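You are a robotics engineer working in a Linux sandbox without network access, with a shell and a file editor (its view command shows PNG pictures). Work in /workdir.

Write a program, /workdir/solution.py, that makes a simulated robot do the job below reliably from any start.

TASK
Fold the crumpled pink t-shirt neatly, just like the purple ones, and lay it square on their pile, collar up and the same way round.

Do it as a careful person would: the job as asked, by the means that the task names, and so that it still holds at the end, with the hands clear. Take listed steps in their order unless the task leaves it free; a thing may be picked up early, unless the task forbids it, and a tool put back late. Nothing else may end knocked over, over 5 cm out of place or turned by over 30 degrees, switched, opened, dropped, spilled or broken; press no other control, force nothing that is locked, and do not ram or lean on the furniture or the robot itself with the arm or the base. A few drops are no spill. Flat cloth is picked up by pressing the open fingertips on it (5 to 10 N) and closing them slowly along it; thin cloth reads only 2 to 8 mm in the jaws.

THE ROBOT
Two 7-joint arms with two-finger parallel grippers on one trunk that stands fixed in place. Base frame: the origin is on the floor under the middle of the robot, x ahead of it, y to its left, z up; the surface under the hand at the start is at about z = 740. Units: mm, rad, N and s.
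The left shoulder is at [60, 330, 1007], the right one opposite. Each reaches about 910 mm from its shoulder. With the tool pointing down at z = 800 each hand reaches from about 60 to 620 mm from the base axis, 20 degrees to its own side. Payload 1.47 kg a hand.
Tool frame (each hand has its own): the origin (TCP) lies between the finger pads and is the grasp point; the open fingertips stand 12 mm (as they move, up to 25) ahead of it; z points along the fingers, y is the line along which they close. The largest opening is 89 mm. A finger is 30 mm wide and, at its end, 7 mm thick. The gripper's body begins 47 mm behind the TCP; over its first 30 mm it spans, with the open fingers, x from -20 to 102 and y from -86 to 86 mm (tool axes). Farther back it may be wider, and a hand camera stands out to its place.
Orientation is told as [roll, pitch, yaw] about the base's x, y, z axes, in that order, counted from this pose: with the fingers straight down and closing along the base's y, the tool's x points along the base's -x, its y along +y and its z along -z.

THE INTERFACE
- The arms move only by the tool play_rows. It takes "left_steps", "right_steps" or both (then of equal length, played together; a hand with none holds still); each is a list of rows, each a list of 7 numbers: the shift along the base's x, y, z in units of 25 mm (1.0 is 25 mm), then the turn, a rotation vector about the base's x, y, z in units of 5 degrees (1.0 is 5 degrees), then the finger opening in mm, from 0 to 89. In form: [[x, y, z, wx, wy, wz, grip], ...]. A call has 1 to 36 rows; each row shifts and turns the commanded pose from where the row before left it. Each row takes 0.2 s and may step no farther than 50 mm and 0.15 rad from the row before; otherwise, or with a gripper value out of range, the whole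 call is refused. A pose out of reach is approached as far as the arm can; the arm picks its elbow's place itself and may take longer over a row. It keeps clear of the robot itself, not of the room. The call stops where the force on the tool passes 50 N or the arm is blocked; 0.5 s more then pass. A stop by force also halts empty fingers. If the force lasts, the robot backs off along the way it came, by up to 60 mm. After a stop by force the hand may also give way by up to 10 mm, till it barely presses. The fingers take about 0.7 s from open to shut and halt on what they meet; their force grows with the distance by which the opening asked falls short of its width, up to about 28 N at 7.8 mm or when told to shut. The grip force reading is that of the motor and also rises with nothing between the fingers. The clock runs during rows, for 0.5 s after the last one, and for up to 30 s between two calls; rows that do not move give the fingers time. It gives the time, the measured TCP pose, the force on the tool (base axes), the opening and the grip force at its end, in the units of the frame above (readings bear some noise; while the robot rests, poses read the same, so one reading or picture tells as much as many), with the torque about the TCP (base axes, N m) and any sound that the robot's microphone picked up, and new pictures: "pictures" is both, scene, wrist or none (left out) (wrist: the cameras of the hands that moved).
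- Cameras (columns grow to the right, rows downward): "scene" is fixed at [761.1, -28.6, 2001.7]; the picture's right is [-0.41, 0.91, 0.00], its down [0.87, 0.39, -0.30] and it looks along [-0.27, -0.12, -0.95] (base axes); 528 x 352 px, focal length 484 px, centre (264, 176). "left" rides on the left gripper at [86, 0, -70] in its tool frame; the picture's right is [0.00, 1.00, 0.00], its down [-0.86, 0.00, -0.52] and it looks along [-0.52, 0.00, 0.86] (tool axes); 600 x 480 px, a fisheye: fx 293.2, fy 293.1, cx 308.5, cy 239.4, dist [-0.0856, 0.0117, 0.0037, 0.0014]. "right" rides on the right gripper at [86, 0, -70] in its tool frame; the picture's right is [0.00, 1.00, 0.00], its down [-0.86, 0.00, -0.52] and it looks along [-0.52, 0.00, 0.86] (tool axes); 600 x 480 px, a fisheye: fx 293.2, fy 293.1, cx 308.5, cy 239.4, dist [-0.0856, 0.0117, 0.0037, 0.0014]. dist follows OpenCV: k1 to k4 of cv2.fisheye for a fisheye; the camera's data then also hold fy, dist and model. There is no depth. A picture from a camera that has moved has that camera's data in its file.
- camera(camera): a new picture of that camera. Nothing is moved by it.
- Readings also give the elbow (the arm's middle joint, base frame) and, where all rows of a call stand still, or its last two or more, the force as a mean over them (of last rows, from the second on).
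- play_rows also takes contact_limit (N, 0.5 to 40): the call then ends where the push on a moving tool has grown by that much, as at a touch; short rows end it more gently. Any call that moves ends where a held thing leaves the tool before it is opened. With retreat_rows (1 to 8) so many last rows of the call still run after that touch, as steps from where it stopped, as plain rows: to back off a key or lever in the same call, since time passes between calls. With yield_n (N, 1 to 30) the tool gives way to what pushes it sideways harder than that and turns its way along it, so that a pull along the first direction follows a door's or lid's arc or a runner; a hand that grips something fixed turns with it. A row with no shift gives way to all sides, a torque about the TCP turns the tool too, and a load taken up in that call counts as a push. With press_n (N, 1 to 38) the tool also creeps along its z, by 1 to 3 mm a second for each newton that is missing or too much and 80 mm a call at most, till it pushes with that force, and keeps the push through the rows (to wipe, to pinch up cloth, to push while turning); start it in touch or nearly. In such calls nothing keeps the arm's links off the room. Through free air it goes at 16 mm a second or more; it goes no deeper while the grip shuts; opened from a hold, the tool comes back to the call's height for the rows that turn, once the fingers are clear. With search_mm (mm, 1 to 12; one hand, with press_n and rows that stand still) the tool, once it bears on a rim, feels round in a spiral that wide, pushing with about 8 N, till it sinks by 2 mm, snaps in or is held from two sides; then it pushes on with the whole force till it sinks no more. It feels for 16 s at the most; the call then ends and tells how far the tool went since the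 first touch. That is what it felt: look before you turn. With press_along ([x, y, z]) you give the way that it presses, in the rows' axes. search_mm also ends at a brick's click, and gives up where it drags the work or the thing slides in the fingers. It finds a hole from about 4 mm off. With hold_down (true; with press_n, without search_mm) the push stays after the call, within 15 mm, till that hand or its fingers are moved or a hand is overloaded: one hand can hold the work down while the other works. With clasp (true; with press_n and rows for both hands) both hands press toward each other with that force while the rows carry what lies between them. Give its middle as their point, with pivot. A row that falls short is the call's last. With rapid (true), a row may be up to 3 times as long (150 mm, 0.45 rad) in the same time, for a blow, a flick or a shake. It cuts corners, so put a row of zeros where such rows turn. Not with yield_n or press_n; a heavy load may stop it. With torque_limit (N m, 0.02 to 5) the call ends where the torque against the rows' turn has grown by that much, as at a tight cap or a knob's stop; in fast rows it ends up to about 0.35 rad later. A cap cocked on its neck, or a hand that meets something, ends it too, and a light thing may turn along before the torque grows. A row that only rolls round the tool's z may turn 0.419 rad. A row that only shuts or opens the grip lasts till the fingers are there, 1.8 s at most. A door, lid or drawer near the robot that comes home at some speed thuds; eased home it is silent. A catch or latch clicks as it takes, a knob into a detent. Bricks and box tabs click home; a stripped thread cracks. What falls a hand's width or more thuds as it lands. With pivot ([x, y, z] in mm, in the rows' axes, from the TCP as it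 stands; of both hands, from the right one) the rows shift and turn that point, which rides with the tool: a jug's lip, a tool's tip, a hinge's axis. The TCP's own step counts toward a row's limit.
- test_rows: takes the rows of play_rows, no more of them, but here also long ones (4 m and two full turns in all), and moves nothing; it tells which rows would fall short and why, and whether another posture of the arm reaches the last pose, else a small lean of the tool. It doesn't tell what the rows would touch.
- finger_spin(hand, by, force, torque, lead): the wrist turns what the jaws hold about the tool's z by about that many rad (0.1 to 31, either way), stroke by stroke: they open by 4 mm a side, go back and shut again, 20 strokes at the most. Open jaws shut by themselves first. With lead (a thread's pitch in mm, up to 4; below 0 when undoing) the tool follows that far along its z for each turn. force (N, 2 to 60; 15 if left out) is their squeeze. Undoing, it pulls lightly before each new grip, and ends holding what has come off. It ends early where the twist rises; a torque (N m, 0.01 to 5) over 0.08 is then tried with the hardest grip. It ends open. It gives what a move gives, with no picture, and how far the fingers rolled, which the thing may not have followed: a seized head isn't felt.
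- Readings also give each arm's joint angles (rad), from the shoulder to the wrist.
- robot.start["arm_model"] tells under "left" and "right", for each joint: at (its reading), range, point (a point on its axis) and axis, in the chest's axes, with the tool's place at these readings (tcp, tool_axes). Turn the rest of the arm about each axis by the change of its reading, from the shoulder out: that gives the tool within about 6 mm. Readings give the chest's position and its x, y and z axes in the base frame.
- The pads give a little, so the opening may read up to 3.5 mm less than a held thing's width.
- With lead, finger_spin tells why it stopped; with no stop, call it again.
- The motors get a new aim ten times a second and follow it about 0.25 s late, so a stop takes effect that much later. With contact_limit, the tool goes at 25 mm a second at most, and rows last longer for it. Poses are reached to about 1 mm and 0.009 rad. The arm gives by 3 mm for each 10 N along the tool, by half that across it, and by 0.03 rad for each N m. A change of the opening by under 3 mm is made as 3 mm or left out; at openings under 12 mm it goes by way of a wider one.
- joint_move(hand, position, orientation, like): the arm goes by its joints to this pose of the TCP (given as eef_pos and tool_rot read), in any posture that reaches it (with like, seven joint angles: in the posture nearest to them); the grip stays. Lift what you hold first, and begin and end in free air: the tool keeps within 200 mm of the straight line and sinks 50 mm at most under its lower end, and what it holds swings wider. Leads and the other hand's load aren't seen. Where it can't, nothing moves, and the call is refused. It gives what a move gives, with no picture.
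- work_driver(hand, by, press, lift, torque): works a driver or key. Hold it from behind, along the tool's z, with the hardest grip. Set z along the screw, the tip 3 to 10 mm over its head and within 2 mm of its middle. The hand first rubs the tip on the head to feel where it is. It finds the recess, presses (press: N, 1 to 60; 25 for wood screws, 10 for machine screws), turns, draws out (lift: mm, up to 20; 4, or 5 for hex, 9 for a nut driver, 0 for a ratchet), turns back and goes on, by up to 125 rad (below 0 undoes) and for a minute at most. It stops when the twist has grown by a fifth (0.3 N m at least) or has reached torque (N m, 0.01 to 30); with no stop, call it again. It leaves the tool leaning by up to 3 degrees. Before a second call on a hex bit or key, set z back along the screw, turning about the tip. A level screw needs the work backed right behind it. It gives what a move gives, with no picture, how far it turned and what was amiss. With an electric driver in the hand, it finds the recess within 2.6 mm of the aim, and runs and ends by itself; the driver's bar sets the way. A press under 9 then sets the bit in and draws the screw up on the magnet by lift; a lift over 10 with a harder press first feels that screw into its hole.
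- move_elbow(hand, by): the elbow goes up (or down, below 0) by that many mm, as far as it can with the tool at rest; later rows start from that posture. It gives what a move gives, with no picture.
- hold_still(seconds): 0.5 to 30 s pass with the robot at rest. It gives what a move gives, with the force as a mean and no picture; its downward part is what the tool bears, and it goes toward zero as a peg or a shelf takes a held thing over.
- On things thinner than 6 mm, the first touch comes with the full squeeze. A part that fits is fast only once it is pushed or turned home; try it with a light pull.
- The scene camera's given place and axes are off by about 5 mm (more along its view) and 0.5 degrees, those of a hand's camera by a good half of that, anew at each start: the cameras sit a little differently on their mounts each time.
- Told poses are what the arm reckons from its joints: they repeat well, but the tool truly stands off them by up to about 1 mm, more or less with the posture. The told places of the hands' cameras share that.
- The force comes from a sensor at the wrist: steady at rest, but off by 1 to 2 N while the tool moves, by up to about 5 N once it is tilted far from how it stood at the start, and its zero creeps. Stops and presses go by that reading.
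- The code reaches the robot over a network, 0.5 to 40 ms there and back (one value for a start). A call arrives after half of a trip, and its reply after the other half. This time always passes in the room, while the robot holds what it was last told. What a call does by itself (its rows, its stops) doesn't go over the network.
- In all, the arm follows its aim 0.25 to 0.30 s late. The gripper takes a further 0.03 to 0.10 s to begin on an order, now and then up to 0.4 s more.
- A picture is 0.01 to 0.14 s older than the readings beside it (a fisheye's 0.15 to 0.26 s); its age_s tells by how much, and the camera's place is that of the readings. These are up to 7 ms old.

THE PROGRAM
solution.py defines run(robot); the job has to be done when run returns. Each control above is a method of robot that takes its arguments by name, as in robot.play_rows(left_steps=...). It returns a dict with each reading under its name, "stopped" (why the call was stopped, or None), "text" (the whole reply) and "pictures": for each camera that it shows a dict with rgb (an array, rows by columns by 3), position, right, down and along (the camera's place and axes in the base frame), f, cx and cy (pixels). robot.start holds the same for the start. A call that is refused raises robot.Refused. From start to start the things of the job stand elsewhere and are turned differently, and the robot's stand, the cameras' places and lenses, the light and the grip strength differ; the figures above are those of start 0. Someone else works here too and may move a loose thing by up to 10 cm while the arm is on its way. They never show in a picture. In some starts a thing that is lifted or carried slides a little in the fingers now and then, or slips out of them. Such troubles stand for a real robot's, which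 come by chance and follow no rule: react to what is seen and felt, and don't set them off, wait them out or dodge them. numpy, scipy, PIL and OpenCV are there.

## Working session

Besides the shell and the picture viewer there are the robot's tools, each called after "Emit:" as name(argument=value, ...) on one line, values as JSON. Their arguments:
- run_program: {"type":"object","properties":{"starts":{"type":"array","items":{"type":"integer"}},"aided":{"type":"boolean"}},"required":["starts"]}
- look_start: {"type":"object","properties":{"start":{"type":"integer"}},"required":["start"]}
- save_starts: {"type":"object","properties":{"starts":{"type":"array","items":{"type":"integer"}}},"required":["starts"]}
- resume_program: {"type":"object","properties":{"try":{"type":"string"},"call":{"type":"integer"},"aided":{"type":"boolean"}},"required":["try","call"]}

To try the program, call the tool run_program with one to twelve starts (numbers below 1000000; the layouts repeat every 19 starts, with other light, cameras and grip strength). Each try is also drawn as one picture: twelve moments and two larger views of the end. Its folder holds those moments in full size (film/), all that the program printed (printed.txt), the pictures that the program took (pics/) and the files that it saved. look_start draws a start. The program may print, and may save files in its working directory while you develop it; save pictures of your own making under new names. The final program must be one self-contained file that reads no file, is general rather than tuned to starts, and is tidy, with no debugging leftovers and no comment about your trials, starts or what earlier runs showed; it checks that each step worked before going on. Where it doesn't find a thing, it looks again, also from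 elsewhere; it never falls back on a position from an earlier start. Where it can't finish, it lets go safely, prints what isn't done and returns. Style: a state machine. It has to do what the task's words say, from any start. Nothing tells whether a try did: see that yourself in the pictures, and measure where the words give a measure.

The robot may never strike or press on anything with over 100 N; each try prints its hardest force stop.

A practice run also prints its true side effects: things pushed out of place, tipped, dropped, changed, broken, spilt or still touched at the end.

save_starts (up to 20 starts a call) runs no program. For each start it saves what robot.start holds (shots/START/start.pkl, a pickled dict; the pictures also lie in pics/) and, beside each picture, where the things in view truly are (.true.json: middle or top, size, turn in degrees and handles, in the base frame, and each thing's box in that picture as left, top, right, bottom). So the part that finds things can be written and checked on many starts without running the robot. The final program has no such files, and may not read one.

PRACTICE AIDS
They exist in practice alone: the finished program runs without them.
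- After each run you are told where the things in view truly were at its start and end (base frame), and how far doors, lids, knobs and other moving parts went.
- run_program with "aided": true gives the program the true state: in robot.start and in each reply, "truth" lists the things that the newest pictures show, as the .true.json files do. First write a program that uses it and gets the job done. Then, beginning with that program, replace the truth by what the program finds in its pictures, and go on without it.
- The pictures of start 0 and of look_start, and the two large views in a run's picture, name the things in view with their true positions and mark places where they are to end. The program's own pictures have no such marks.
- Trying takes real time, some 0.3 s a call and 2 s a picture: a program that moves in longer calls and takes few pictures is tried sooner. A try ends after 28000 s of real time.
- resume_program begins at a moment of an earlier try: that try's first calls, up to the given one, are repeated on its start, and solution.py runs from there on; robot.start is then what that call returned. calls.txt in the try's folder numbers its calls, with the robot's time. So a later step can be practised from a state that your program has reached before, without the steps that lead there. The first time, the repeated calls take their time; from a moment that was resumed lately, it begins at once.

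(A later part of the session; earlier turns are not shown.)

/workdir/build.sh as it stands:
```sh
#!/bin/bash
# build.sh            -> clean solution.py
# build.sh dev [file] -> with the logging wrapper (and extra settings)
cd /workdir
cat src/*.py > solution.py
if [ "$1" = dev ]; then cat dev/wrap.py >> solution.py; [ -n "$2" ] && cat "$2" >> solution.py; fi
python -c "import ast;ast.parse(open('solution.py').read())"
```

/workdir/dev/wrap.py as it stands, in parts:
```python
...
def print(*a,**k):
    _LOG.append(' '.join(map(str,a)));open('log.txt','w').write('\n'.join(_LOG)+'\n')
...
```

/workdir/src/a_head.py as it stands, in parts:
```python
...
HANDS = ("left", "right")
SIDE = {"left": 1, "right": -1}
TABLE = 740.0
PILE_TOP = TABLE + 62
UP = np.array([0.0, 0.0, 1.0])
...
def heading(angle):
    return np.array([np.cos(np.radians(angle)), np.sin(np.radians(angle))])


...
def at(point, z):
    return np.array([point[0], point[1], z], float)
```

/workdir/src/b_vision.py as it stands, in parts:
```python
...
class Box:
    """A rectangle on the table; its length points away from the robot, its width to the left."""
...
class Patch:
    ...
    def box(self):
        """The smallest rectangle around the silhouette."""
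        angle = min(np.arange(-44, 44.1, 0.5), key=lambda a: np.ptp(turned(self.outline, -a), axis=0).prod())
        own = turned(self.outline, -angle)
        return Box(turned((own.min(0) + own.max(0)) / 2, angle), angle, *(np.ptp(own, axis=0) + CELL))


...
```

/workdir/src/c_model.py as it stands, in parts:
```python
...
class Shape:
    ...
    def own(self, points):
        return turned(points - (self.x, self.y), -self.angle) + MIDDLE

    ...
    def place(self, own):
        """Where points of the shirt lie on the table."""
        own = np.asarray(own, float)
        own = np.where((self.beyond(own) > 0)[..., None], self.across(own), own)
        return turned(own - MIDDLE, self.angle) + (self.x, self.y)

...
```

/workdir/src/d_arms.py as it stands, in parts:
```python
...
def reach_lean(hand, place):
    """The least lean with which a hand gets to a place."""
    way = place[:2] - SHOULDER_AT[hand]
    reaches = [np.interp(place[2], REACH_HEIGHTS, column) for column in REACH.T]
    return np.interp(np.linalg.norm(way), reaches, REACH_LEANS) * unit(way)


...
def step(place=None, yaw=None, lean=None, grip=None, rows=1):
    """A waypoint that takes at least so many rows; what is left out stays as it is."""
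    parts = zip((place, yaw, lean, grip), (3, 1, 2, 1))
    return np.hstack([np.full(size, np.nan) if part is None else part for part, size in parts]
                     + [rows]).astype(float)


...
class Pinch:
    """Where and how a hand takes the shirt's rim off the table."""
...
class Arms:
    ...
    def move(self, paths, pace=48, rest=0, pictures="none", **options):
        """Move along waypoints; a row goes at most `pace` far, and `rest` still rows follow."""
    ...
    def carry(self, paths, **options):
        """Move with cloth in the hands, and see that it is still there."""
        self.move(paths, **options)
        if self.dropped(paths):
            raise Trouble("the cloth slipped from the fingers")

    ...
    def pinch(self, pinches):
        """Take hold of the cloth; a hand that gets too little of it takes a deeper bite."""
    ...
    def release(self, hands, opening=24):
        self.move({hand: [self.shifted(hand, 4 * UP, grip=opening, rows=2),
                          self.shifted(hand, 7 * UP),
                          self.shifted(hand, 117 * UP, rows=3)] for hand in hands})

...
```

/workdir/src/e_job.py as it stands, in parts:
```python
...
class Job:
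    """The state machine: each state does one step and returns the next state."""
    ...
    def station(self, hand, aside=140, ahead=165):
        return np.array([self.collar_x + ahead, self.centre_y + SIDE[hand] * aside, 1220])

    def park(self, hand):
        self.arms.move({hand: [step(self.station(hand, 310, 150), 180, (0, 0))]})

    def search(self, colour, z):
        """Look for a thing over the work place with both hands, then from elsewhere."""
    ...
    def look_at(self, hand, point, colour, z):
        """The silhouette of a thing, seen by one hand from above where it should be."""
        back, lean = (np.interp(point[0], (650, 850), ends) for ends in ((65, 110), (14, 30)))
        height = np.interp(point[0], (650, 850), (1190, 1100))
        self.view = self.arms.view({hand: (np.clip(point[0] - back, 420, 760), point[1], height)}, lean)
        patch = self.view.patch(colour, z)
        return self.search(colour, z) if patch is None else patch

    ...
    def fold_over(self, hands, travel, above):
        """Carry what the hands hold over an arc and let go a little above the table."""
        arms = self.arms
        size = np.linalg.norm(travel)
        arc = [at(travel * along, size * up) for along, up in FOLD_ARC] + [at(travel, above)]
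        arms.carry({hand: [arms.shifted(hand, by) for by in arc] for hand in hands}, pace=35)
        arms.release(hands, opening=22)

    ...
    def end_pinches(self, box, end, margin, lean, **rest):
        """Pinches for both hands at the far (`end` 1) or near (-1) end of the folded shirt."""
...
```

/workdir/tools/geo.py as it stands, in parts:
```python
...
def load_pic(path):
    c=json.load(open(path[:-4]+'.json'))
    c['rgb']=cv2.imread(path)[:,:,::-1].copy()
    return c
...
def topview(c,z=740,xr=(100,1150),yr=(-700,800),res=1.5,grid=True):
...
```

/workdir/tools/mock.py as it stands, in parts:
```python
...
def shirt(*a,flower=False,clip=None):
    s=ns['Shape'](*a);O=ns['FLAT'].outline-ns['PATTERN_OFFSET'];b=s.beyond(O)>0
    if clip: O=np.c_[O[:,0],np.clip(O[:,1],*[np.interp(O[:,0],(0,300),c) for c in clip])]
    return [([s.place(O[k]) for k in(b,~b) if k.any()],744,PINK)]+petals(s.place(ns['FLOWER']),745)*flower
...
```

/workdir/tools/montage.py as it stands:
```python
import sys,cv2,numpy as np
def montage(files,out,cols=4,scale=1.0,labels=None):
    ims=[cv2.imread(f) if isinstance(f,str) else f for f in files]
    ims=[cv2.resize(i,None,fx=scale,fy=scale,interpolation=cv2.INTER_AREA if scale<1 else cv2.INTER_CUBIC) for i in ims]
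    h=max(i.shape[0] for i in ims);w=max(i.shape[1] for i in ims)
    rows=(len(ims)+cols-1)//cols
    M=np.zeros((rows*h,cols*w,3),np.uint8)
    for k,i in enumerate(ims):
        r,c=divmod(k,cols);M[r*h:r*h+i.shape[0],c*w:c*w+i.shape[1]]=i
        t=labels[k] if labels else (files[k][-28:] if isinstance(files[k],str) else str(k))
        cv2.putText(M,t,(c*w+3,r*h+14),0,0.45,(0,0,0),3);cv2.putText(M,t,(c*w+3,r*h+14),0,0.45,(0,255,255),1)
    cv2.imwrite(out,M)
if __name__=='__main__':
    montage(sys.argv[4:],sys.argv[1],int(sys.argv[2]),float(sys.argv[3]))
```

View /workdir/view/m.png

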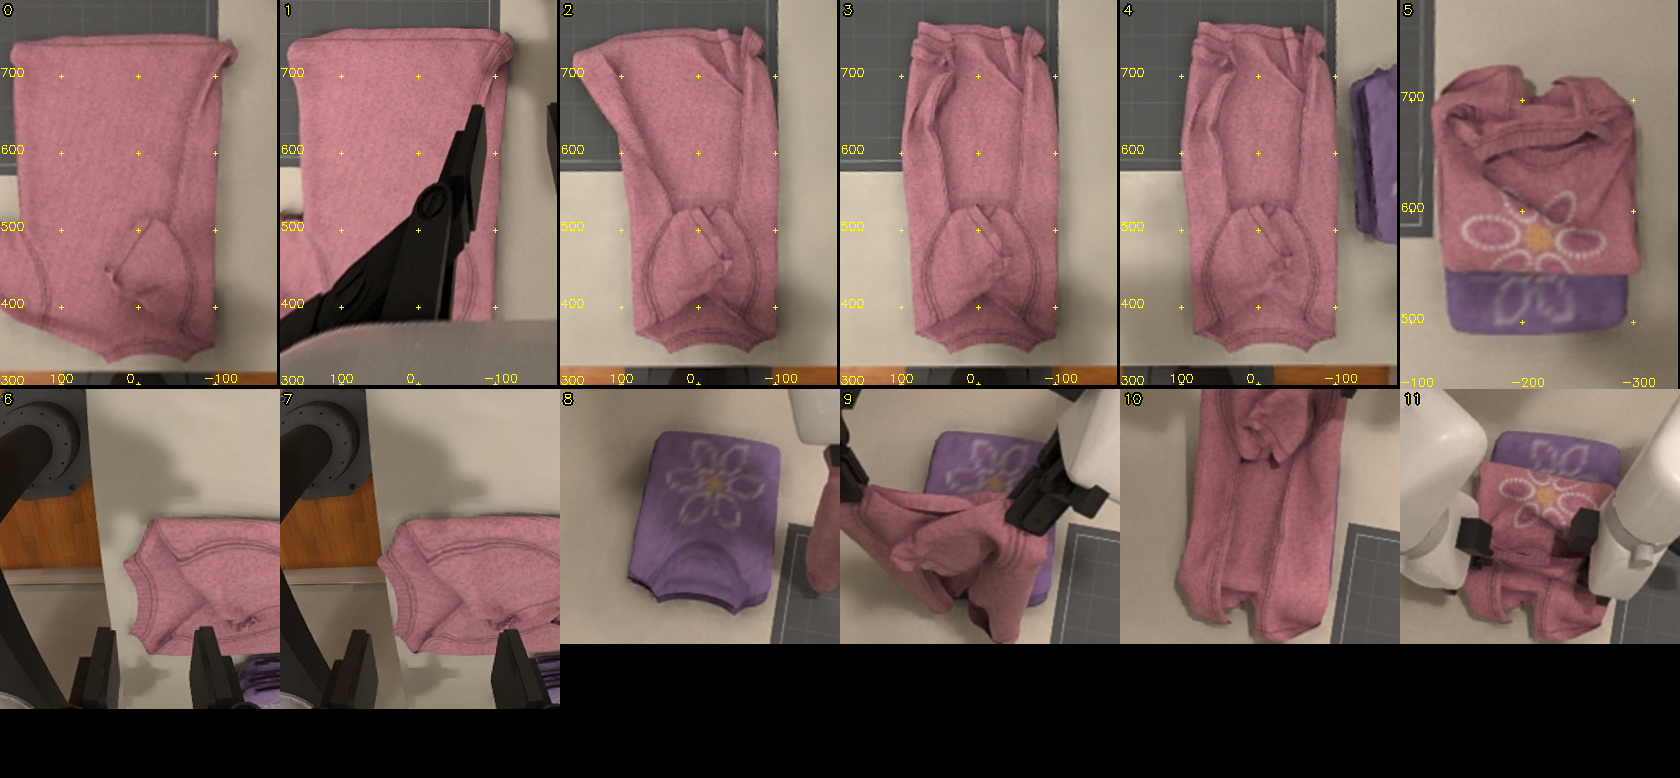

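```bash
cd /workdir; sed -n '84,89p' runs/023_start14/calls.txt; python - <<'E'
import pickle
s=pickle.load(open('shots/0/start.pkl','rb'))
for h in ('left','right'): print(h,[j['range'] for j in s['arm_model'][h]['joints']] if 'joints' in s['arm_model'][h] else s['arm_model'][h])
E
cat > /tmp/b2.py <<'E'
TH=32;INSET=10;OPEN=30;ENDX=192;ENDZ=50;TURN=22
def FIRST(job):
    job.edge=316;job.collar_x=327.5;job.centre_y=-1.2;job.dock=np.array([590,-211.])
    job.pile=Box(np.array([590.7,-208.3]),2.5,217,185)
    return job.lay_on_pile
def lay_on_pile(self):
    arms,pile=self.arms,self.pile
    self.shirt=self.search("pink",TABLE+10);strip=self.shirt.box()
    pinches={}
    for hand,side in SIDE.items():
        corner=self.shirt.outline[np.argmax(self.shirt.outline@heading(strip.angle+180-side*58))]
        out=heading(strip.angle+180-side*TH)
        pinches[hand]=Pinch(corner-6*side*heading(strip.angle+90),out,180+strip.angle+side*(90-TH),np.array([0,-15.*side]),inset=INSET,opening=OPEN,force=8,level=TABLE+6,band=5,thickness=1.8)
    arms.move({hand:[step(self.station(hand,170,100)-200*UP,pinches[hand].yaw,(0,0))] for hand,side in SIDE.items()})
    arms.pinch(pinches)
    held={hand:strip.own(arms.place(hand)[:2]) for hand in HANDS}
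    half=(held['left'][1]-held['right'][1])/2;mid=(held['left'][1]+held['right'][1])/2
    print('held',held)
    def paths(box,mid,stations):
        out={}
        for hand,side in SIDE.items():
            out[hand]=[]
            for along,z,turn in stations:
                p=at(box.place(along,mid+side*(half+2)),z);l=reach_lean(hand,p)
                if -side*l[1]<15: l=np.array([l[0],-15*side])
                out[hand].append(step(p,180+box.angle+side*(90+turn),l))
        return out
    s=held['left'][0];n=-pile.length/2;T=PILE_TOP
    arms.carry(paths(strip,mid,[(s+15,820,-20),(s+80,950,0),(s+170,1080,0),(s+240,1170,0),(s+260,1225,0)]),pace=35,rest=2,pictures='both')
    arms.carry(paths(pile,0,[(n+175,T+425,0)]),pace=25,rest=3,pictures='both')
    arms.carry(paths(pile,0,[(n+160,T+375,0),(n+70,T+290,0),(n-60,T+170,-10),(n-160,T+100,-20)]),pace=30,rest=1,pictures='both')
    arms.carry(paths(pile,0,[(n-100,T+165,-10),(n-10,T+190,0),(n+90,T+155,10),(n+165,T+85,TURN),(n+ENDX,T+ENDZ,TURN)]),pace=30,pictures='both')
    arms.release(HANDS,opening=26)
    return self.check_stack
Job.lay_on_pile=lay_on_pile
STOP_AT=('return_pile','take_off','let_go')
E
./build.sh dev /tmp/b2.py
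```

```text
84 198.0 s play_rows
85 199.0 s play_rows
86 201.9 s play_rows
87 203.7 s play_rows
88 206.8 s play_rows
89 208.3 s play_rows
left {'at': [0.47822, -0.08604, 0.04154, 2.03209, 0.00367, 1.1952, -2.62306], 'range': [[-3.05433, 3.05433], [-2.02458, 2.05949], [-3.05433, 3.05433], [-0.05236, 3.15905], [-3.05433, 3.05433], [-1.65806, 3.10669], [-3.05433, 3.05433]], 'point': [[60.0, 330.0, 0.0], [60.0, 330.0, 0.0], [37.6, 341.6, 291.9], [83.0, 315.6, 296.4], [384.4, 143.5, 243.0], [384.4, 143.5, 243.0], [450.5, 105.8, 146.1]], 'axis': [[0.0, 0.0, -1.0], [0.4602, 0.8878, 0.0], [0.0764, -0.0396, -0.9963], [0.4965, 0.868, 0.0036], [-0.8083, 0.4608, 0.3665], [0.4953, 0.8687, 0.0001], [-0.0005, 0.0001, 1.0]], 'slides': [False, False, False, False, False, False, False], 'tcp': [450.5, 105.8, -3.7], 'tool_axes': [[-1.0, -0.0003, -0.0005], [-0.0003, 1.0, -0.0001], [0.0005, -0.0001, -1.0]]}
right {'at': [-0.95208, -0.83915, 0.65118, 2.15129, 0.47229, 1.70013, 2.7262], 'range': [[-3.05433, 3.05433], [-2.02458, 2.05949], [-3.05433, 3.05433], [-0.05236, 3.15905], [-3.05433, 3.05433], [-1.65806, 3.10669], [-3.05433, 3.05433]], 'point': [[60.0, -330.0, 0.0], [60.0, -330.0, 0.0], [-66.5, -152.4, 195.7], [-24.3, -156.7, 226.8], [292.5, -258.0, 339.3], [292.5, -258.0, 339.3], [362.0, -288.6, 242.2]], 'axis': [[0.0, 0.0, 1.0], [0.8146, 0.58, 0.0], [-0.4316, 0.6062, 0.6681], [0.413, 0.7912, -0.4511], [0.9073, -0.4004, 0.1285], [0.4037, 0.9149, 0.0], [-0.0005, 0.0002, -1.0]], 'slides': [False, False, False, False, False, False, False], 'tcp': [361.9, -288.6, 92.4], 'tool_axes': [[-1.0, 0.0002, 0.0005], [0.0002, 1.0, 0.0002], [-0.0005, 0.0002, -1.0]]}
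```

Emit:
resume_program(try="023_start14", call=86, aided=true)

```text
start 14: the program ran to its end; ended at 240 s after 12 calls; force stops 0; side effects: tee pile was pushed out of place; picture: runs/024_start14/film.png
truly, at the start (base frame, mm): pink t-shirt middle [671.0, -324.0, 772.0], its own corners (two of the hem, then the upper outer ends) [[665.0, -374.0, 741.0], [654.0, -309.0, 741.0], [638.0, -244.0, 741.0], [721.0, -380.0, 741.0]], the middle of its top edge [660.0, -282.0, 779.0], 18% lying open
truly, at the end (base frame, mm): pink t-shirt middle [587.0, -214.0, 807.0], its own corners (two of the hem, then the upper outer ends) [[676.0, -112.0, 753.0], [688.0, -309.0, 757.0], [562.0, -259.0, 807.0], [568.0, -167.0, 810.0]], the middle of its top edge [689.0, -220.0, 804.0], 32% lying open; folded purple t-shirt middle [596.0, -210.0, 792.0], turned -88.0 degrees; folded purple t-shirt middle [602.0, -214.0, 771.0], turned -87.0 degrees; folded purple t-shirt middle [607.0, -210.0, 750.0], turned -89.0 degrees
```

```bash
cd /workdir; cut -c1-280 runs/024_start14/log.txt | grep -v "^    P"
```

```text
== lay_on_pile
#1 t=203.7 n=5 dt=1.8 real=4 PIC L[492,139,1221,180,12,0] F[0.4,0.3,-0.4] w88.8 e[89,314,1303] q[0.4,-0.1,0.1,1.4,-0.1,1.6,0.5] R[493,-140,1220,180,12,0] F[0.7,-0.2,0.1] w88.8 e[66,-206,1277] q[1.9,0.5,-1.9,1.4,0.4,1.7,0.1]
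    T [[718, 50, 756], [760, -70, 751], [451, 37, 752], [454, -32, 768]] neck [347.0, -12.0, 742.0] open 0.54 top 775.0 corners [[361, 84, 745], [359, -100, 750], [760, -70, 751], [767, 78, 754]]
   box [554.  -1.] 0.0 430 204 fill 0.9
#2 t=206.0 n=8 dt=2.3 real=3  L[427,169,1019,238,0,0] F[0.1,-0.1,-0.2] w88.8 e[33,332,1303] q[0.3,-0.3,0.1,2.2,0.0,1.2,1.4] R[427,-172,1020,122,0,0] F[0.3,0.3,0.3] w88.8 e[8,-120,1212] q[2.0,0.9,-2.1,2.1,0.7,1.6,0.8]
#3 t=207.5 n=5 dt=1.5 real=4 PIC L[369,111,898,238,0,-15] F[-0.4,-0.1,0.1] w29.6 e[26,339,1303] q[0.4,-0.3,0.1,2.6,0.4,0.8,1.3] R[362,-122,898,122,0,15] F[0.9,0.3,0.1] w30.0 e[-57,-127,1191] q[2.3,1.0,-2.0,2.5,1.2,1.4,0.7]
    T [[718, 50, 756], [760, -70, 751], [451, 37, 752], [454, -32, 768]] neck [347.0, -12.0, 742.0] open 0.54 top 775.0 corners [[361, 84, 745], [359, -100, 750], [760, -70, 751], [767, 78, 754]]
   border [368.  78.] out 148 along 8.9 shift [-7.1  5.3]
   border [362. -90.] out -148 along 9.4 shift [-7.9 -5.1]
#4 t=208.8 n=3 dt=1.3 real=3  L[369,77,777,238,0,-15] F[-0.3,-0.2,0.3] w29.6 e[129,283,1293] q[0.5,0.1,0.2,2.6,0.6,0.3,1.1] R[363,-90,778,122,0,15] F[0.9,0.3,0.0] w30.0 e[-18,-101,1180] q[2.1,0.9,-1.5,2.5,1.5,1.1,0.6]
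#5 t=215.0 n=4 dt=6.2 real=58  L[371,77,769,238,1,-15] F[-0.5,0.5,8.3] w3.2 e[136,279,1290] q[0.5,0.1,0.2,2.6,0.7,0.3,1.1] R[364,-89,770,122,0,15] F[-0.5,0.1,9.2] w3.2 e[-15,-98,1178] q[2.1,0.9,-1.5,2.5,1.5,1.1,0.6]
held {'left': array([-182.9,   78. ]), 'right': array([-189.7,  -87.7])}
#6 t=219.5 n=20 dt=4.5 real=44 PIC L[629,80,1222,270,19,-15] F[0.0,-0.2,-0.7] w2.8 e[186,282,1273] q[0.4,0.3,0.0,1.1,0.1,1.4,1.9] R[629,-92,1221,90,18,15] F[0.8,0.3,-0.6] w2.8 e[184,-186,1236] q[1.1,0.7,-1.5,1.0,1.0,1.7,1.6]
    T [[681, 78, 809], [676, -115, 802], [692, -61, 1073], [686, 63, 1084]] neck [609.0, -21.0, 1194.0] open 0.11 top 1211.0 corners [[633, 85, 964], [629, -124, 866], [686, -113, 800], [692, 70, 834]]
#7 t=222.5 n=12 dt=3.0 real=24 PIC L[654,-120,1227,273,36,-27] F[0.5,0.1,-0.5] w2.8 e[206,222,1243] q[0.6,0.5,0.0,1.0,-0.0,0.9,2.3] R[662,-289,1227,92,18,15] F[0.8,0.0,-0.3] w2.8 e[235,-264,1239] q[0.6,0.6,-1.4,0.9,1.1,1.8,1.3]
    T [[706, -131, 818], [707, -322, 807], [719, -261, 1075], [698, -121, 1091]] neck [636.0, -223.0, 1193.0] open 0.11 top 1215.0 corners [[655, -315, 930], [706, -326, 816], [716, -127, 1110], [661, -118, 834]]
#8 t=226.9 n=19 dt=4.4 real=33 PIC L[319,-135,902,252,0,-15] F[-0.1,-0.2,-0.1] w2.8 e[117,255,1289] q[0.8,0.1,0.2,2.1,0.2,0.6,2.2] R[326,-305,902,112,0,15] F[0.7,0.2,-0.3] w2.8 e[2,-97,1183] q[2.0,1.0,-2.3,2.7,0.9,1.5,0.3]
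    T [[670, -110, 746], [686, -308, 759], [433, -232, 815], [427, -187, 824]] neck [296.0, -235.0, 865.0] open 0.57 top 887.0 corners [[316, -135, 870], [338, -322, 868], [692, -311, 766], [674, -96, 754]]
#9 t=231.0 n=17 dt=4.1 real=40 PIC L[670,-120,852,294,14,-15] F[-0.1,0.1,-0.3] w2.8 e[272,175,1147] q[0.6,0.9,-0.0,1.1,0.1,0.7,2.5] R[678,-290,852,71,0,15] F[0.7,0.3,0.4] w2.8 e[288,-189,1137] q[0.7,1.1,-1.2,1.4,1.2,1.5,1.3]
    T [[676, -112, 753], [688, -309, 757], [563, -259, 807], [568, -167, 810]] neck [688.0, -217.0, 829.0] open 0.32 top 855.0 corners [[506, -96, 797], [507, -340, 789], [693, -311, 766], [679, -96, 754]]
#10 t=232.8 n=6 dt=1.8 real=17  L[670,-119,967,294,14,-15] F[0.5,-0.2,-1.3] w26.4 e[262,183,1168] q[0.6,0.8,-0.0,1.0,0.1,1.0,2.6] R[678,-289,969,71,0,15] F[0.8,0.2,-0.1] w25.6 e[278,-213,1172] q[0.7,0.9,-1.3,1.3,1.1,1.7,1.4]
== check_stack
#11 t=236.6 n=15 dt=3.8 real=7  L[478,307,1222,180,0,0] F[-0.1,-0.3,-0.5] w26.4 e[95,330,1303] q[0.2,-0.1,-0.1,1.4,-0.0,1.8,0.1]
#12 t=240.1 n=15 dt=3.5 real=5 PIC R[525,-208,1190,180,14,0] F[0.4,-0.1,0.0] w88.8 e[72,-191,1270] q[1.8,0.5,-2.0,1.6,0.5,1.6,-0.1]
    T [[676, -112, 753], [688, -309, 757], [562, -259, 807], [568, -167, 810]] neck [689.0, -220.0, 804.0] open 0.32 top 842.0 corners [[504, -96, 797], [506, -339, 788], [693, -311, 766], [678, -96, 754]]
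   box [ 592.1 -218.3] -2.5 206 229 fill 0.86
package Box(centre=array([ 592.11056412, -218.27519637]), angle=np.float64(-2.5), length=np.float64(205.54412087850704), width=np.float64(228.5616516744342)) pile Box(centre=array([ 590.7, -208.3]), angle=2.5, length=217, width=185) True
== return_pile
dev stop
END t 240.1 real 242 edge 316 collar 327.5 cy -1.2
```

```bash
cd /workdir; cat > tools/xfer.py <<'E'
"""xfer.py run_dir... : scene pictures and last overhead view"""
import sys;sys.path.insert(0,'/workdir/tools')
import cv2,glob,numpy as np,geo
from montage import montage
ims=[]
for r in sys.argv[1:]:
    r='/workdir/runs/'+r+'/pics/'
    fs=sorted(glob.glob(r+'*_scene.png'))[-4:]
    row=[]
    for f in fs:
        c=geo.load_pic(f);row.append(geo.topview(c,z=830,xr=(300,780),yr=(-400,20),res=1.3,grid=False))
    row+=[np.zeros((8,8,3),np.uint8)]*(4-len(row))
    f=[f for f in sorted(glob.glob(r+'*_right.png')) if geo.load_pic(f)['position'][2]>1100][-1];c=geo.load_pic(f)
    x,y=c['position'][:2]
    row.append(geo.topview(c,z=825,xr=(440,760),yr=(y-140,y+140),res=0.87,grid=True))
    ims+=row
montage(ims,'/workdir/view/m.png',5,1)
E
python tools/xfer.py 024_start14
```

```text
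(no output)
```

View /workdir/view/m.png

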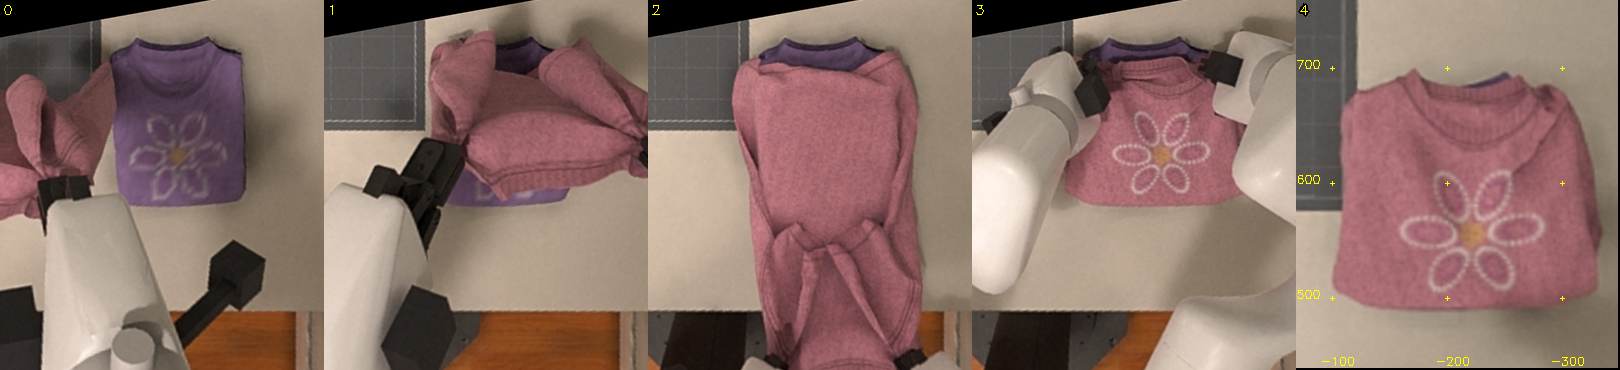

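```bash
cd /workdir; grep -B3 "== fold_in_half" runs/023_start14/log.txt | cut -c1-120
cat > /tmp/a1.py <<'E'
TH=32;INSET=15;OPEN=42;ENDX=186;ENDZ=55;TURN=22
def FIRST(job):
    job.edge=316;job.collar_x=327.5;job.centre_y=-1.2;job.dock=np.array([590,-211.])
    job.pile=Box(np.array([936,-242.]),0,217,185)
    job.shirt=job.search('pink',TABLE+10)
    return job.fold_in_half
def corners(self,box):
    return {hand:self.shirt.outline[np.argmax(self.shirt.outline@heading(box.angle+180-side*58))] for hand,side in SIDE.items()}
def fold_in_half(self):
    arms, strip = self.arms, self.shirt.box()
    arms.move({hand: [step(self.station(hand, 200, 300) - 200 * UP, 180 + 90 * side, (0, 0))] for hand, side in SIDE.items()})
    arms.pinch(self.end_pinches(strip, 1, 24, (8, 19), inset=9))
    line=np.mean([strip.own(c)[0] for c in corners(self,strip).values()])
    held = strip.own((arms.place("left") + arms.place("right"))[:2] / 2)[0]
    print('line',line,'held',held)
    self.fold_over(HANDS, -heading(strip.angle) * (held - line - 20), 24)
    self.shirt = self.search("pink", TABLE + 20);self.shirt.box()
    return self.draw_pile
def lay_on_pile(self):
    arms,pile=self.arms,self.pile
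    self.shirt=self.search("pink",TABLE+10);strip=self.shirt.box()
    pinches={}
    for hand,side in SIDE.items():
        corner=corners(self,strip)[hand]
        out=heading(strip.angle+180-side*TH)
        pinches[hand]=Pinch(corner-6*side*heading(strip.angle+90),out,180+strip.angle+side*(90-TH),np.array([0,-15.*side]),inset=INSET,opening=OPEN,force=9,level=TABLE+10,band=5,thickness=3)
    arms.move({hand:[step(self.station(hand,170,100)-200*UP,pinches[hand].yaw,(0,0))] for hand,side in SIDE.items()})
    arms.pinch(pinches)
    held={hand:strip.own(arms.place(hand)[:2]) for hand in HANDS}
    half=(held['left'][1]-held['right'][1])/2;mid=(held['left'][1]+held['right'][1])/2
    print('held',held)
    def paths(box,mid,stations):
        out={}
        for hand,side in SIDE.items():
            out[hand]=[]
            for along,z,turn in stations:
                p=at(box.place(along,mid+side*(half+2)),z);l=reach_lean(hand,p)
                if -side*l[1]<15: l=np.array([l[0],-15*side])
                out[hand].append(step(p,180+box.angle+side*(90+turn),l))
        return out
    s=held['left'][0];n=-pile.length/2;T=PILE_TOP
    arms.carry(paths(strip,mid,[(s+25,825,-20),(s+110,920,-5),(s+160,990,0),(s+140,1035,0)]),pace=30,rest=2,pictures='both')
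    arms.carry(paths(pile,0,[(n-10,T+233,0)]),pace=25,rest=3,pictures='both')
    arms.carry(paths(pile,0,[(n-5,T+200,0),(n+65,T+155,8)]),pace=25,rest=1,pictures='both')
    arms.carry(paths(pile,0,[(n+140,T+95,15),(n+ENDX,T+ENDZ,TURN)]),pace=25,pictures='both')
    arms.release(HANDS,opening=34)
    return self.check_stack
Job.lay_on_pile=lay_on_pile;Job.fold_in_half=fold_in_half
STOP_AT=('return_pile','take_off','let_go')
E
./build.sh dev /tmp/a1.py
```

```text
#32 t=181.4 n=6 dt=1.8 real=10  L[729,39,891,182,6,0] F[0.3,-0.1,-1.9] w21.6 e[318,218,1104] q[0.4,1.1,0.1,0.7,-0.1,1.3,
#33 t=184.7 n=10 dt=3.3 real=5 PIC L[478,-2,1190,180,14,0] F[0.2,0.0,-0.6] w88.8 e[126,275,1292] q[0.6,0.1,0.2,1.3,-0.2,
    T [[718, 50, 756], [760, -70, 751], [451, 37, 752], [454, -32, 768]] neck [347.0, -12.0, 742.0] open 0.54 top 775.0 
== fold_in_half
```

Emit:
resume_program(try="023_start14", call=80, aided=true)

```text
start 14: the program ran to its end; ended at 270 s after 34 calls; force stops 0; side effects: tee pile was pushed out of place; picture: runs/025_start14/film.png
truly, at the start (base frame, mm): pink t-shirt middle [671.0, -324.0, 772.0], its own corners (two of the hem, then the upper outer ends) [[665.0, -374.0, 741.0], [654.0, -309.0, 741.0], [638.0, -244.0, 741.0], [721.0, -380.0, 741.0]], the middle of its top edge [660.0, -282.0, 779.0], 18% lying open
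truly, at the end (base frame, mm): pink t-shirt middle [531.0, -169.0, 784.0], its own corners (two of the hem, then the upper outer ends) [[699.0, -193.0, 837.0], [706.0, -294.0, 812.0], [494.0, -110.0, 750.0], [445.0, -170.0, 761.0]], the middle of its top edge [385.0, -91.0, 742.0], 46% lying open; folded purple t-shirt middle [599.0, -216.0, 792.0], turned -92.0 degrees; folded purple t-shirt middle [603.0, -224.0, 771.0], turned -92.0 degrees; folded purple t-shirt middle [609.0, -220.0, 750.0], turned -95.0 degrees
```

```bash
cd /workdir; cut -c1-250 runs/025_start14/log.txt | grep -v "^    P" | sed 's/ e\[[^]]*\] q\[[^]]*\]//g'; python tools/xfer.py 025_start14
```

```text
#1 t=187.1 n=5 dt=2.4 real=5 PIC L[492,138,1220,180,12,0] F[0.5,-0.1,-0.3] w88.8 R[493,-142,1220,180,12,0] F[0.5,-0.1,0.1] w88.8
    T [[718, 50, 756], [760, -70, 751], [451, 37, 752], [454, -32, 768]] neck [347.0, -12.0, 742.0] open 0.54 top 775.0 corners [[361, 84, 745], [359, -100, 750], [760, -70, 751], [767, 78, 754]]
== fold_in_half
   box [555.  -2.] 0.0 428 206 fill 0.89
#2 t=191.1 n=12 dt=4.0 real=4  L[628,199,1020,270,0,0] F[-0.1,-0.2,-0.4] w88.8 R[627,-201,1019,90,0,0] F[0.4,-0.2,0.5] w88.8
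#3 t=192.8 n=6 dt=1.7 real=5 PIC L[753,105,893,270,8,-19] F[0.0,-0.1,0.0] w27.6 R[743,-101,891,90,8,19] F[0.9,0.1,-0.8] w28.4
    T [[718, 50, 756], [760, -70, 751], [451, 37, 752], [454, -32, 768]] neck [347.0, -12.0, 742.0] open 0.54 top 775.0 corners [[361, 84, 745], [359, -100, 750], [760, -70, 751], [767, 78, 754]]
   border [770.  64.] out 0 along -1.2 shift [-1.2 -0.8]
   border [760. -60.] out 0 along 2.9 shift [ 2.9 -1.4]
#4 t=195.0 n=3 dt=2.2 real=12  L[760,63,776,270,8,-19] F[-0.2,0.0,0.3] w27.6 R[754,-60,778,90,8,19] F[0.8,0.3,0.1] w28.4
#5 t=197.4 n=4 dt=2.4 real=19  L[760,63,771,270,8,-19] F[-0.8,0.5,5.1] w1.6 R[755,-60,771,90,9,19] F[0.4,0.1,5.4] w2.0
#6 t=199.9 n=6 dt=2.5 real=18  L[759,64,882,270,8,-19] F[-0.2,0.0,0.1] w24.4
#7 t=201.7 n=2 dt=1.8 real=13 PIC L[754,104,894,270,8,-19] F[-0.2,-0.2,0.0] w38.4
    T [[724, 50, 758], [760, -60, 742], [459, 38, 752], [463, -30, 768]] neck [356.0, -13.0, 742.0] open 0.53 top 773.0 corners [[368, 84, 746], [369, -101, 750], [760, -82, 741], [773, 76, 742]]
   border [770.  64.] out 0 along 5.0 shift [5. 0.]
#8 t=203.0 n=3 dt=1.3 real=10  L[760,64,777,270,8,-19] F[0.1,0.2,1.9] w38.4
#9 t=205.4 n=4 dt=2.4 real=17  L[760,64,772,270,8,-19] F[-1.8,0.0,7.1] w0.0
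#10 t=207.9 n=6 dt=2.5 real=18  L[759,66,882,270,8,-19] F[-0.4,0.0,0.4] w24.0
#11 t=209.0 n=2 dt=1.1 real=10 PIC L[753,104,891,270,8,-19] F[0.0,-0.5,-0.1] w48.0
    T [[745, 39, 760], [760, -60, 742], [474, 44, 752], [476, -25, 768]] neck [370.0, -4.0, 742.0] open 0.53 top 771.0 corners [[384, 92, 746], [381, -93, 750], [760, -82, 741], [787, 70, 742]]
   border [770.  64.] out 0 along 16.7 shift [16.7 -2. ]
#12 t=211.0 n=3 dt=2.0 real=17  L[767,62,780,270,8,-19] F[0.1,0.2,-0.2] w48.0
#13 t=213.5 n=4 dt=2.5 real=27  L[768,61,773,270,8,-20] F[-0.8,0.4,8.3] w7.2
line -191.0 held 206.60000000000002
#14 t=218.5 n=18 dt=5.0 real=48  L[388,62,787,270,8,-19] F[0.2,0.1,0.5] w6.8 R[376,-60,791,90,8,19] F[1.1,0.2,-0.2] w2.0
#15 t=220.2 n=6 dt=1.7 real=9  L[388,62,904,270,8,-19] F[-0.4,0.2,0.2] w22.0 R[376,-60,907,90,8,19] F[1.1,-0.3,-0.6] w22.0
#16 t=223.4 n=13 dt=3.2 real=6 PIC L[494,139,1220,180,12,0] F[0.3,-0.3,-0.6] w88.8 R[492,-141,1221,180,12,0] F[0.5,-0.2,0.0] w88.8
    T [[361, 25, 745], [360, -57, 755], [489, 54, 751], [486, -22, 760]] neck [386.0, 10.0, 741.0] open 0.27 top 788.0 corners [[384, 88, 763], [364, -72, 755], [568, -89, 754], [561, 107, 753]]
   box [470.   3.] 0.0 214 204 fill 0.87
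== draw_pile
#17 t=224.9 n=4 dt=1.5 real=2  L[477,308,1219,180,1,0] F[-0.2,-0.2,-0.2] w88.8
#18 t=227.2 n=8 dt=2.3 real=4 PIC R[760,-242,1100,180,30,0] F[0.5,0.0,0.3] w88.8
    T [[361, 25, 745], [360, -57, 755], [489, 54, 751], [486, -22, 760]] neck [386.0, 10.0, 741.0] open 0.27 top 788.0 corners [[384, 88, 763], [364, -72, 755], [568, -89, 754], [561, 107, 753]]
   box [ 934. -242.] 0.0 218 182 fill 0.91
#19 t=230.2 n=8 dt=3.0 real=3  R[883,-242,829,180,55,0] F[0.6,0.0,0.8] w70.4
#20 t=236.8 n=30 dt=6.6 real=20  R[544,-209,820,180,43,0] F[5.2,-0.6,8.8] w70.8
#21 t=237.8 n=2 dt=1.0 real=2  R[539,-210,874,180,42,0] F[0.9,-0.6,0.4] w70.4
#22 t=240.8 n=8 dt=3.0 real=4 PIC R[525,-211,1190,180,14,0] F[0.3,0.3,0.2] w88.8
    T [[361, 25, 745], [360, -57, 755], [489, 54, 751], [486, -22, 760]] neck [386.0, 10.0, 741.0] open 0.27 top 788.0 corners [[384, 88, 763], [364, -72, 755], [568, -89, 754], [561, 107, 753]]
   box [ 594.7 -214. ] -2.5 217 181 fill 0.92
== lay_on_pile
#23 t=242.4 n=5 dt=1.6 real=3 PIC L[492,138,1220,180,12,0] F[0.0,-0.1,-0.4] w88.8 R[493,-142,1220,180,12,0] F[0.8,-0.4,0.2] w88.8
    T [[361, 25, 745], [360, -57, 755], [489, 54, 751], [486, -22, 760]] neck [386.0, 10.0, 741.0] open 0.27 top 788.0 corners [[384, 88, 763], [364, -72, 755], [568, -89, 754], [561, 107, 753]]
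   box [468.   1.] 0.0 218 208 fill 0.88
#24 t=244.7 n=8 dt=2.3 real=2  L[427,169,1020,238,0,0] F[-0.1,0.1,-0.4] w88.8 R[427,-171,1019,122,0,0] F[0.3,-0.1,0.5] w88.8
#25 t=246.3 n=5 dt=1.6 real=3 PIC L[382,114,902,238,0,-15] F[-0.2,0.0,-0.2] w42.4 R[372,-105,902,122,0,15] F[0.6,0.2,0.1] w41.6
    T [[361, 25, 745], [360, -57, 755], [489, 54, 751], [486, -22, 760]] neck [386.0, 10.0, 741.0] open 0.27 top 788.0 corners [[384, 88, 763], [364, -72, 755], [568, -89, 754], [561, 107, 753]]
   border [382.  82.] out 148 along 1.2 shift [-2.  -0.9]
   border [372. -72.] out -148 along 5.5 shift [-6.1 -0.7]
#26 t=247.7 n=3 dt=1.4 real=4  L[392,74,781,238,0,-15] F[-0.3,-0.3,0.3] w42.4 R[378,-65,781,122,0,15] F[0.7,0.3,0.3] w41.6
#27 t=249.9 n=4 dt=2.2 real=17  L[395,71,772,238,0,-15] F[-0.5,-1.2,8.4] w6.8 R[381,-64,772,122,0,15] F[0.9,1.8,8.5] w4.4
held {'left': array([-73.3,  70.4]), 'right': array([-87.3, -64.9])}
#28 t=253.4 n=15 dt=3.5 real=28 PIC L[532,75,1030,270,0,-15] F[-0.4,-0.2,-0.5] w6.4 R[532,-67,1030,90,0,15] F[0.6,0.4,-0.1] w4.0
    T [[507, 31, 1020], [531, -43, 1022], [476, 57, 755], [469, -19, 763]] neck [376.0, 8.0, 742.0] open 0.23 top 1036.0 corners [[385, -80, 743], [545, -83, 956], [534, 92, 1022], [394, 106, 743]]
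#29 t=256.4 n=12 dt=3.0 real=21 PIC L[479,-138,1035,268,0,-15] F[-0.7,-0.1,-0.3] w6.4 R[474,-279,1035,88,0,15] F[0.9,0.4,-0.6] w4.0
    T [[455, -180, 1026], [474, -255, 1027], [493, -109, 757], [433, -155, 771]] neck [389.0, -79.0, 742.0] open 0.22 top 1041.0 corners [[339, -152, 743], [474, -298, 1009], [532, -77, 774], [463, -14, 742]]
#30 t=258.4 n=7 dt=2.0 real=18 PIC L[554,-143,957,276,3,-15] F[-0.3,-0.2,-0.4] w6.4 R[549,-282,957,79,0,15] F[0.3,0.5,0.0] w4.0
    T [[539, -185, 949], [552, -258, 949], [496, -110, 750], [439, -165, 759]] neck [389.0, -79.0, 742.0] open 0.29 top 963.0 corners [[339, -153, 743], [540, -306, 900], [577, -176, 929], [463, -14, 743]]
#31 t=260.5 n=7 dt=2.1 real=21 PIC L[676,-148,858,290,19,-15] F[0.1,-0.2,-0.9] w6.0 R[669,-287,857,65,0,15] F[0.3,0.2,0.1] w4.0
    T [[683, -185, 854], [676, -265, 848], [494, -110, 750], [445, -170, 762]] neck [384.0, -91.0, 742.0] open 0.43 top 871.0 corners [[343, -170, 743], [656, -309, 834], [707, -181, 832], [453, -18, 743]]
#32 t=263.1 n=6 dt=2.6 real=12  L[675,-148,974,290,19,-15] F[0.1,-0.2,-0.4] w34.0 R[669,-287,974,65,0,15] F[0.7,0.2,0.1] w33.6
== check_stack
#33 t=266.7 n=15 dt=3.6 real=3  L[476,308,1220,180,0,0] F[-0.4,-0.1,-0.4] w34.0
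#34 t=270.4 n=16 dt=3.7 real=4 PIC R[529,-214,1190,180,14,0] F[0.7,0.1,0.2] w88.4
    T [[699, -193, 837], [706, -294, 812], [494, -110, 750], [445, -170, 761]] neck [385.0, -91.0, 742.0] open 0.46 top 842.0 corners [[343, -170, 743], [691, -315, 816], [729, -153, 815], [453, -18, 743]]
   box [ 554.3 -184.9] -21.5 346 197 fill 0.79
package Box(centre=array([ 554.28221389, -184.89707935]), angle=np.float64(-21.5), length=np.float64(345.7994603121391), width=np.float64(197.10617505652854)) pile Box(centre=array([ 594.74290956, -213.9845735 ]), angle=np.float64(-2.5), length=np.fl
== take_off
dev stop
END t 270.4 real 411 edge 316 collar 327.5 cy -1.2
```

View /workdir/view/m.png

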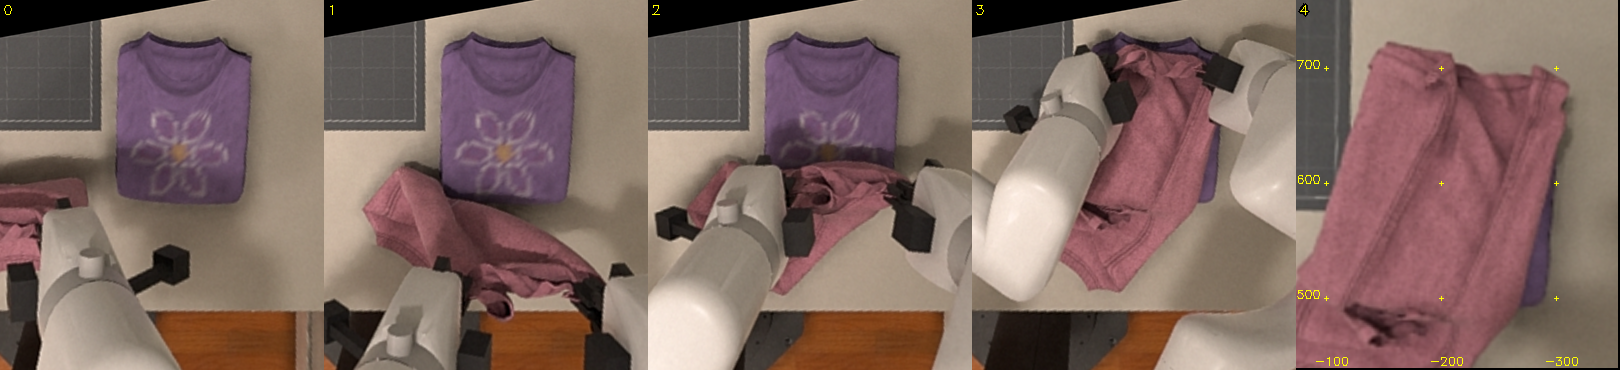

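```bash
cd /workdir; cat > /tmp/h1.py <<'E'
TH=32;INSET=10;OPEN=30;ENDX=194;ENDZ=50;TURN=22
def FIRST(job):
    job.edge=316;job.collar_x=327.5;job.centre_y=-1.2;job.dock=np.array([650,-215.])
    job.pile=Box(np.array([936,-242.]),0,217,185)
    return job.draw_pile
def two(self,box,mid,half,stations):
    out={}
    for hand,side in SIDE.items():
        out[hand]=[]
        for along,z,turn in stations:
            p=at(box.place(along,mid+side*half),z);l=reach_lean(hand,p)
            if -side*l[1]<15: l=np.array([l[0],-15*side])
            out[hand].append(step(p,180+box.angle+side*(90+turn),l))
    return out
def lay_on_pile(self):
    arms,pile=self.arms,self.pile
    self.shirt=self.search("pink",TABLE+10);strip=self.shirt.box()
    arms.move({hand: [step(self.station(hand, 200, 300) - 200 * UP, 180 + 90 * side, (0, 0))] for hand, side in SIDE.items()})
    arms.pinch(self.end_pinches(strip, 1, 22, (10, 15), inset=14,opening=40,force=8,level=TABLE+6))
    held={hand:strip.own(arms.place(hand)[:2]) for hand in HANDS}
    half=(held['left'][1]-held['right'][1])/2;mid=(held['left'][1]+held['right'][1])/2
    print('held',held)
    s=held['left'][0];n=-pile.length/2;T=PILE_TOP
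    arms.carry(two(self,strip,mid,half+3,[(s-20,820,0),(s-100,950,0),(s-220,1080,0),(s-310,1160,0),(s-330,1195,0)]),pace=35,rest=2,pictures='both')
    arms.carry(two(self,pile,0,half+3,[(n-200,1195,0)]),pace=30,rest=3,pictures='both')
    arms.carry(two(self,pile,0,half+3,[(n-185,1150,0),(n-100,1080,0),(n+30,975,0),(n+130,890,0),(n+176,T+38,0)]),pace=30,pictures='both')
    arms.release(HANDS,opening=34)
    return self.fold_collar
def fold_collar(self):
    arms,pile=self.arms,self.pile
    self.park('left')
    self.shirt=self.look_at('right',pile.place(-150),"pink",TABLE+10)
    pinches={}
    for hand,side in SIDE.items():
        corner=self.shirt.outline[np.argmax(self.shirt.outline@heading(pile.angle+180-side*58))]
        out=heading(pile.angle+180-side*TH)
        pinches[hand]=Pinch(corner-6*side*heading(pile.angle+90),out,180+pile.angle+side*(90-TH),np.array([0,-15.*side]),inset=INSET,opening=OPEN,force=8,level=TABLE+6,band=5,thickness=1.8)
    arms.move({hand:[step(at(pile.place(-200,side*150),1020),pinches[hand].yaw,(0,-10*side))] for hand,side in SIDE.items()})
    arms.pinch(pinches)
    held={hand:pile.own(arms.place(hand)[:2]) for hand in HANDS}
    half=(held['left'][1]-held['right'][1])/2;n=-pile.length/2;T=PILE_TOP
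    print('held',held,n)
    arms.carry(two(self,pile,0,half+2,[(n-168,T+55,-25),(n-115,T+150,-10),(n-10,T+192,0),(n+90,T+157,10),(n+165,T+85,TURN),(n+ENDX,T+ENDZ,TURN)]),pace=30,pictures='both')
    arms.release(HANDS,opening=26)
    return self.check_stack
Job.lay_on_pile=lay_on_pile;Job.fold_collar=fold_collar
STOP_AT=('return_pile','take_off','let_go')
E
./build.sh dev /tmp/h1.py
```

```text
(no output)
```

Emit:
resume_program(try="023_start14", call=80, aided=true)

```text
start 14: the program ran to its end; ended at 257 s after 25 calls; force stops 0; side effects: tee pile was pushed out of place; picture: runs/026_start14/film.png
truly, at the start (base frame, mm): pink t-shirt middle [671.0, -324.0, 772.0], its own corners (two of the hem, then the upper outer ends) [[665.0, -374.0, 741.0], [654.0, -309.0, 741.0], [638.0, -244.0, 741.0], [721.0, -380.0, 741.0]], the middle of its top edge [660.0, -282.0, 779.0], 18% lying open
truly, at the end (base frame, mm): pink t-shirt middle [646.0, -231.0, 814.0], its own corners (two of the hem, then the upper outer ends) [[680.0, -120.0, 790.0], [726.0, -288.0, 806.0], [671.0, -248.0, 826.0], [724.0, -106.0, 795.0]], the middle of its top edge [712.0, -263.0, 820.0], 32% lying open; folded purple t-shirt middle [663.0, -219.0, 792.0], turned -93.0 degrees; folded purple t-shirt middle [659.0, -226.0, 771.0], turned -90.0 degrees; folded purple t-shirt middle [664.0, -222.0, 750.0], turned -93.0 degrees
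```

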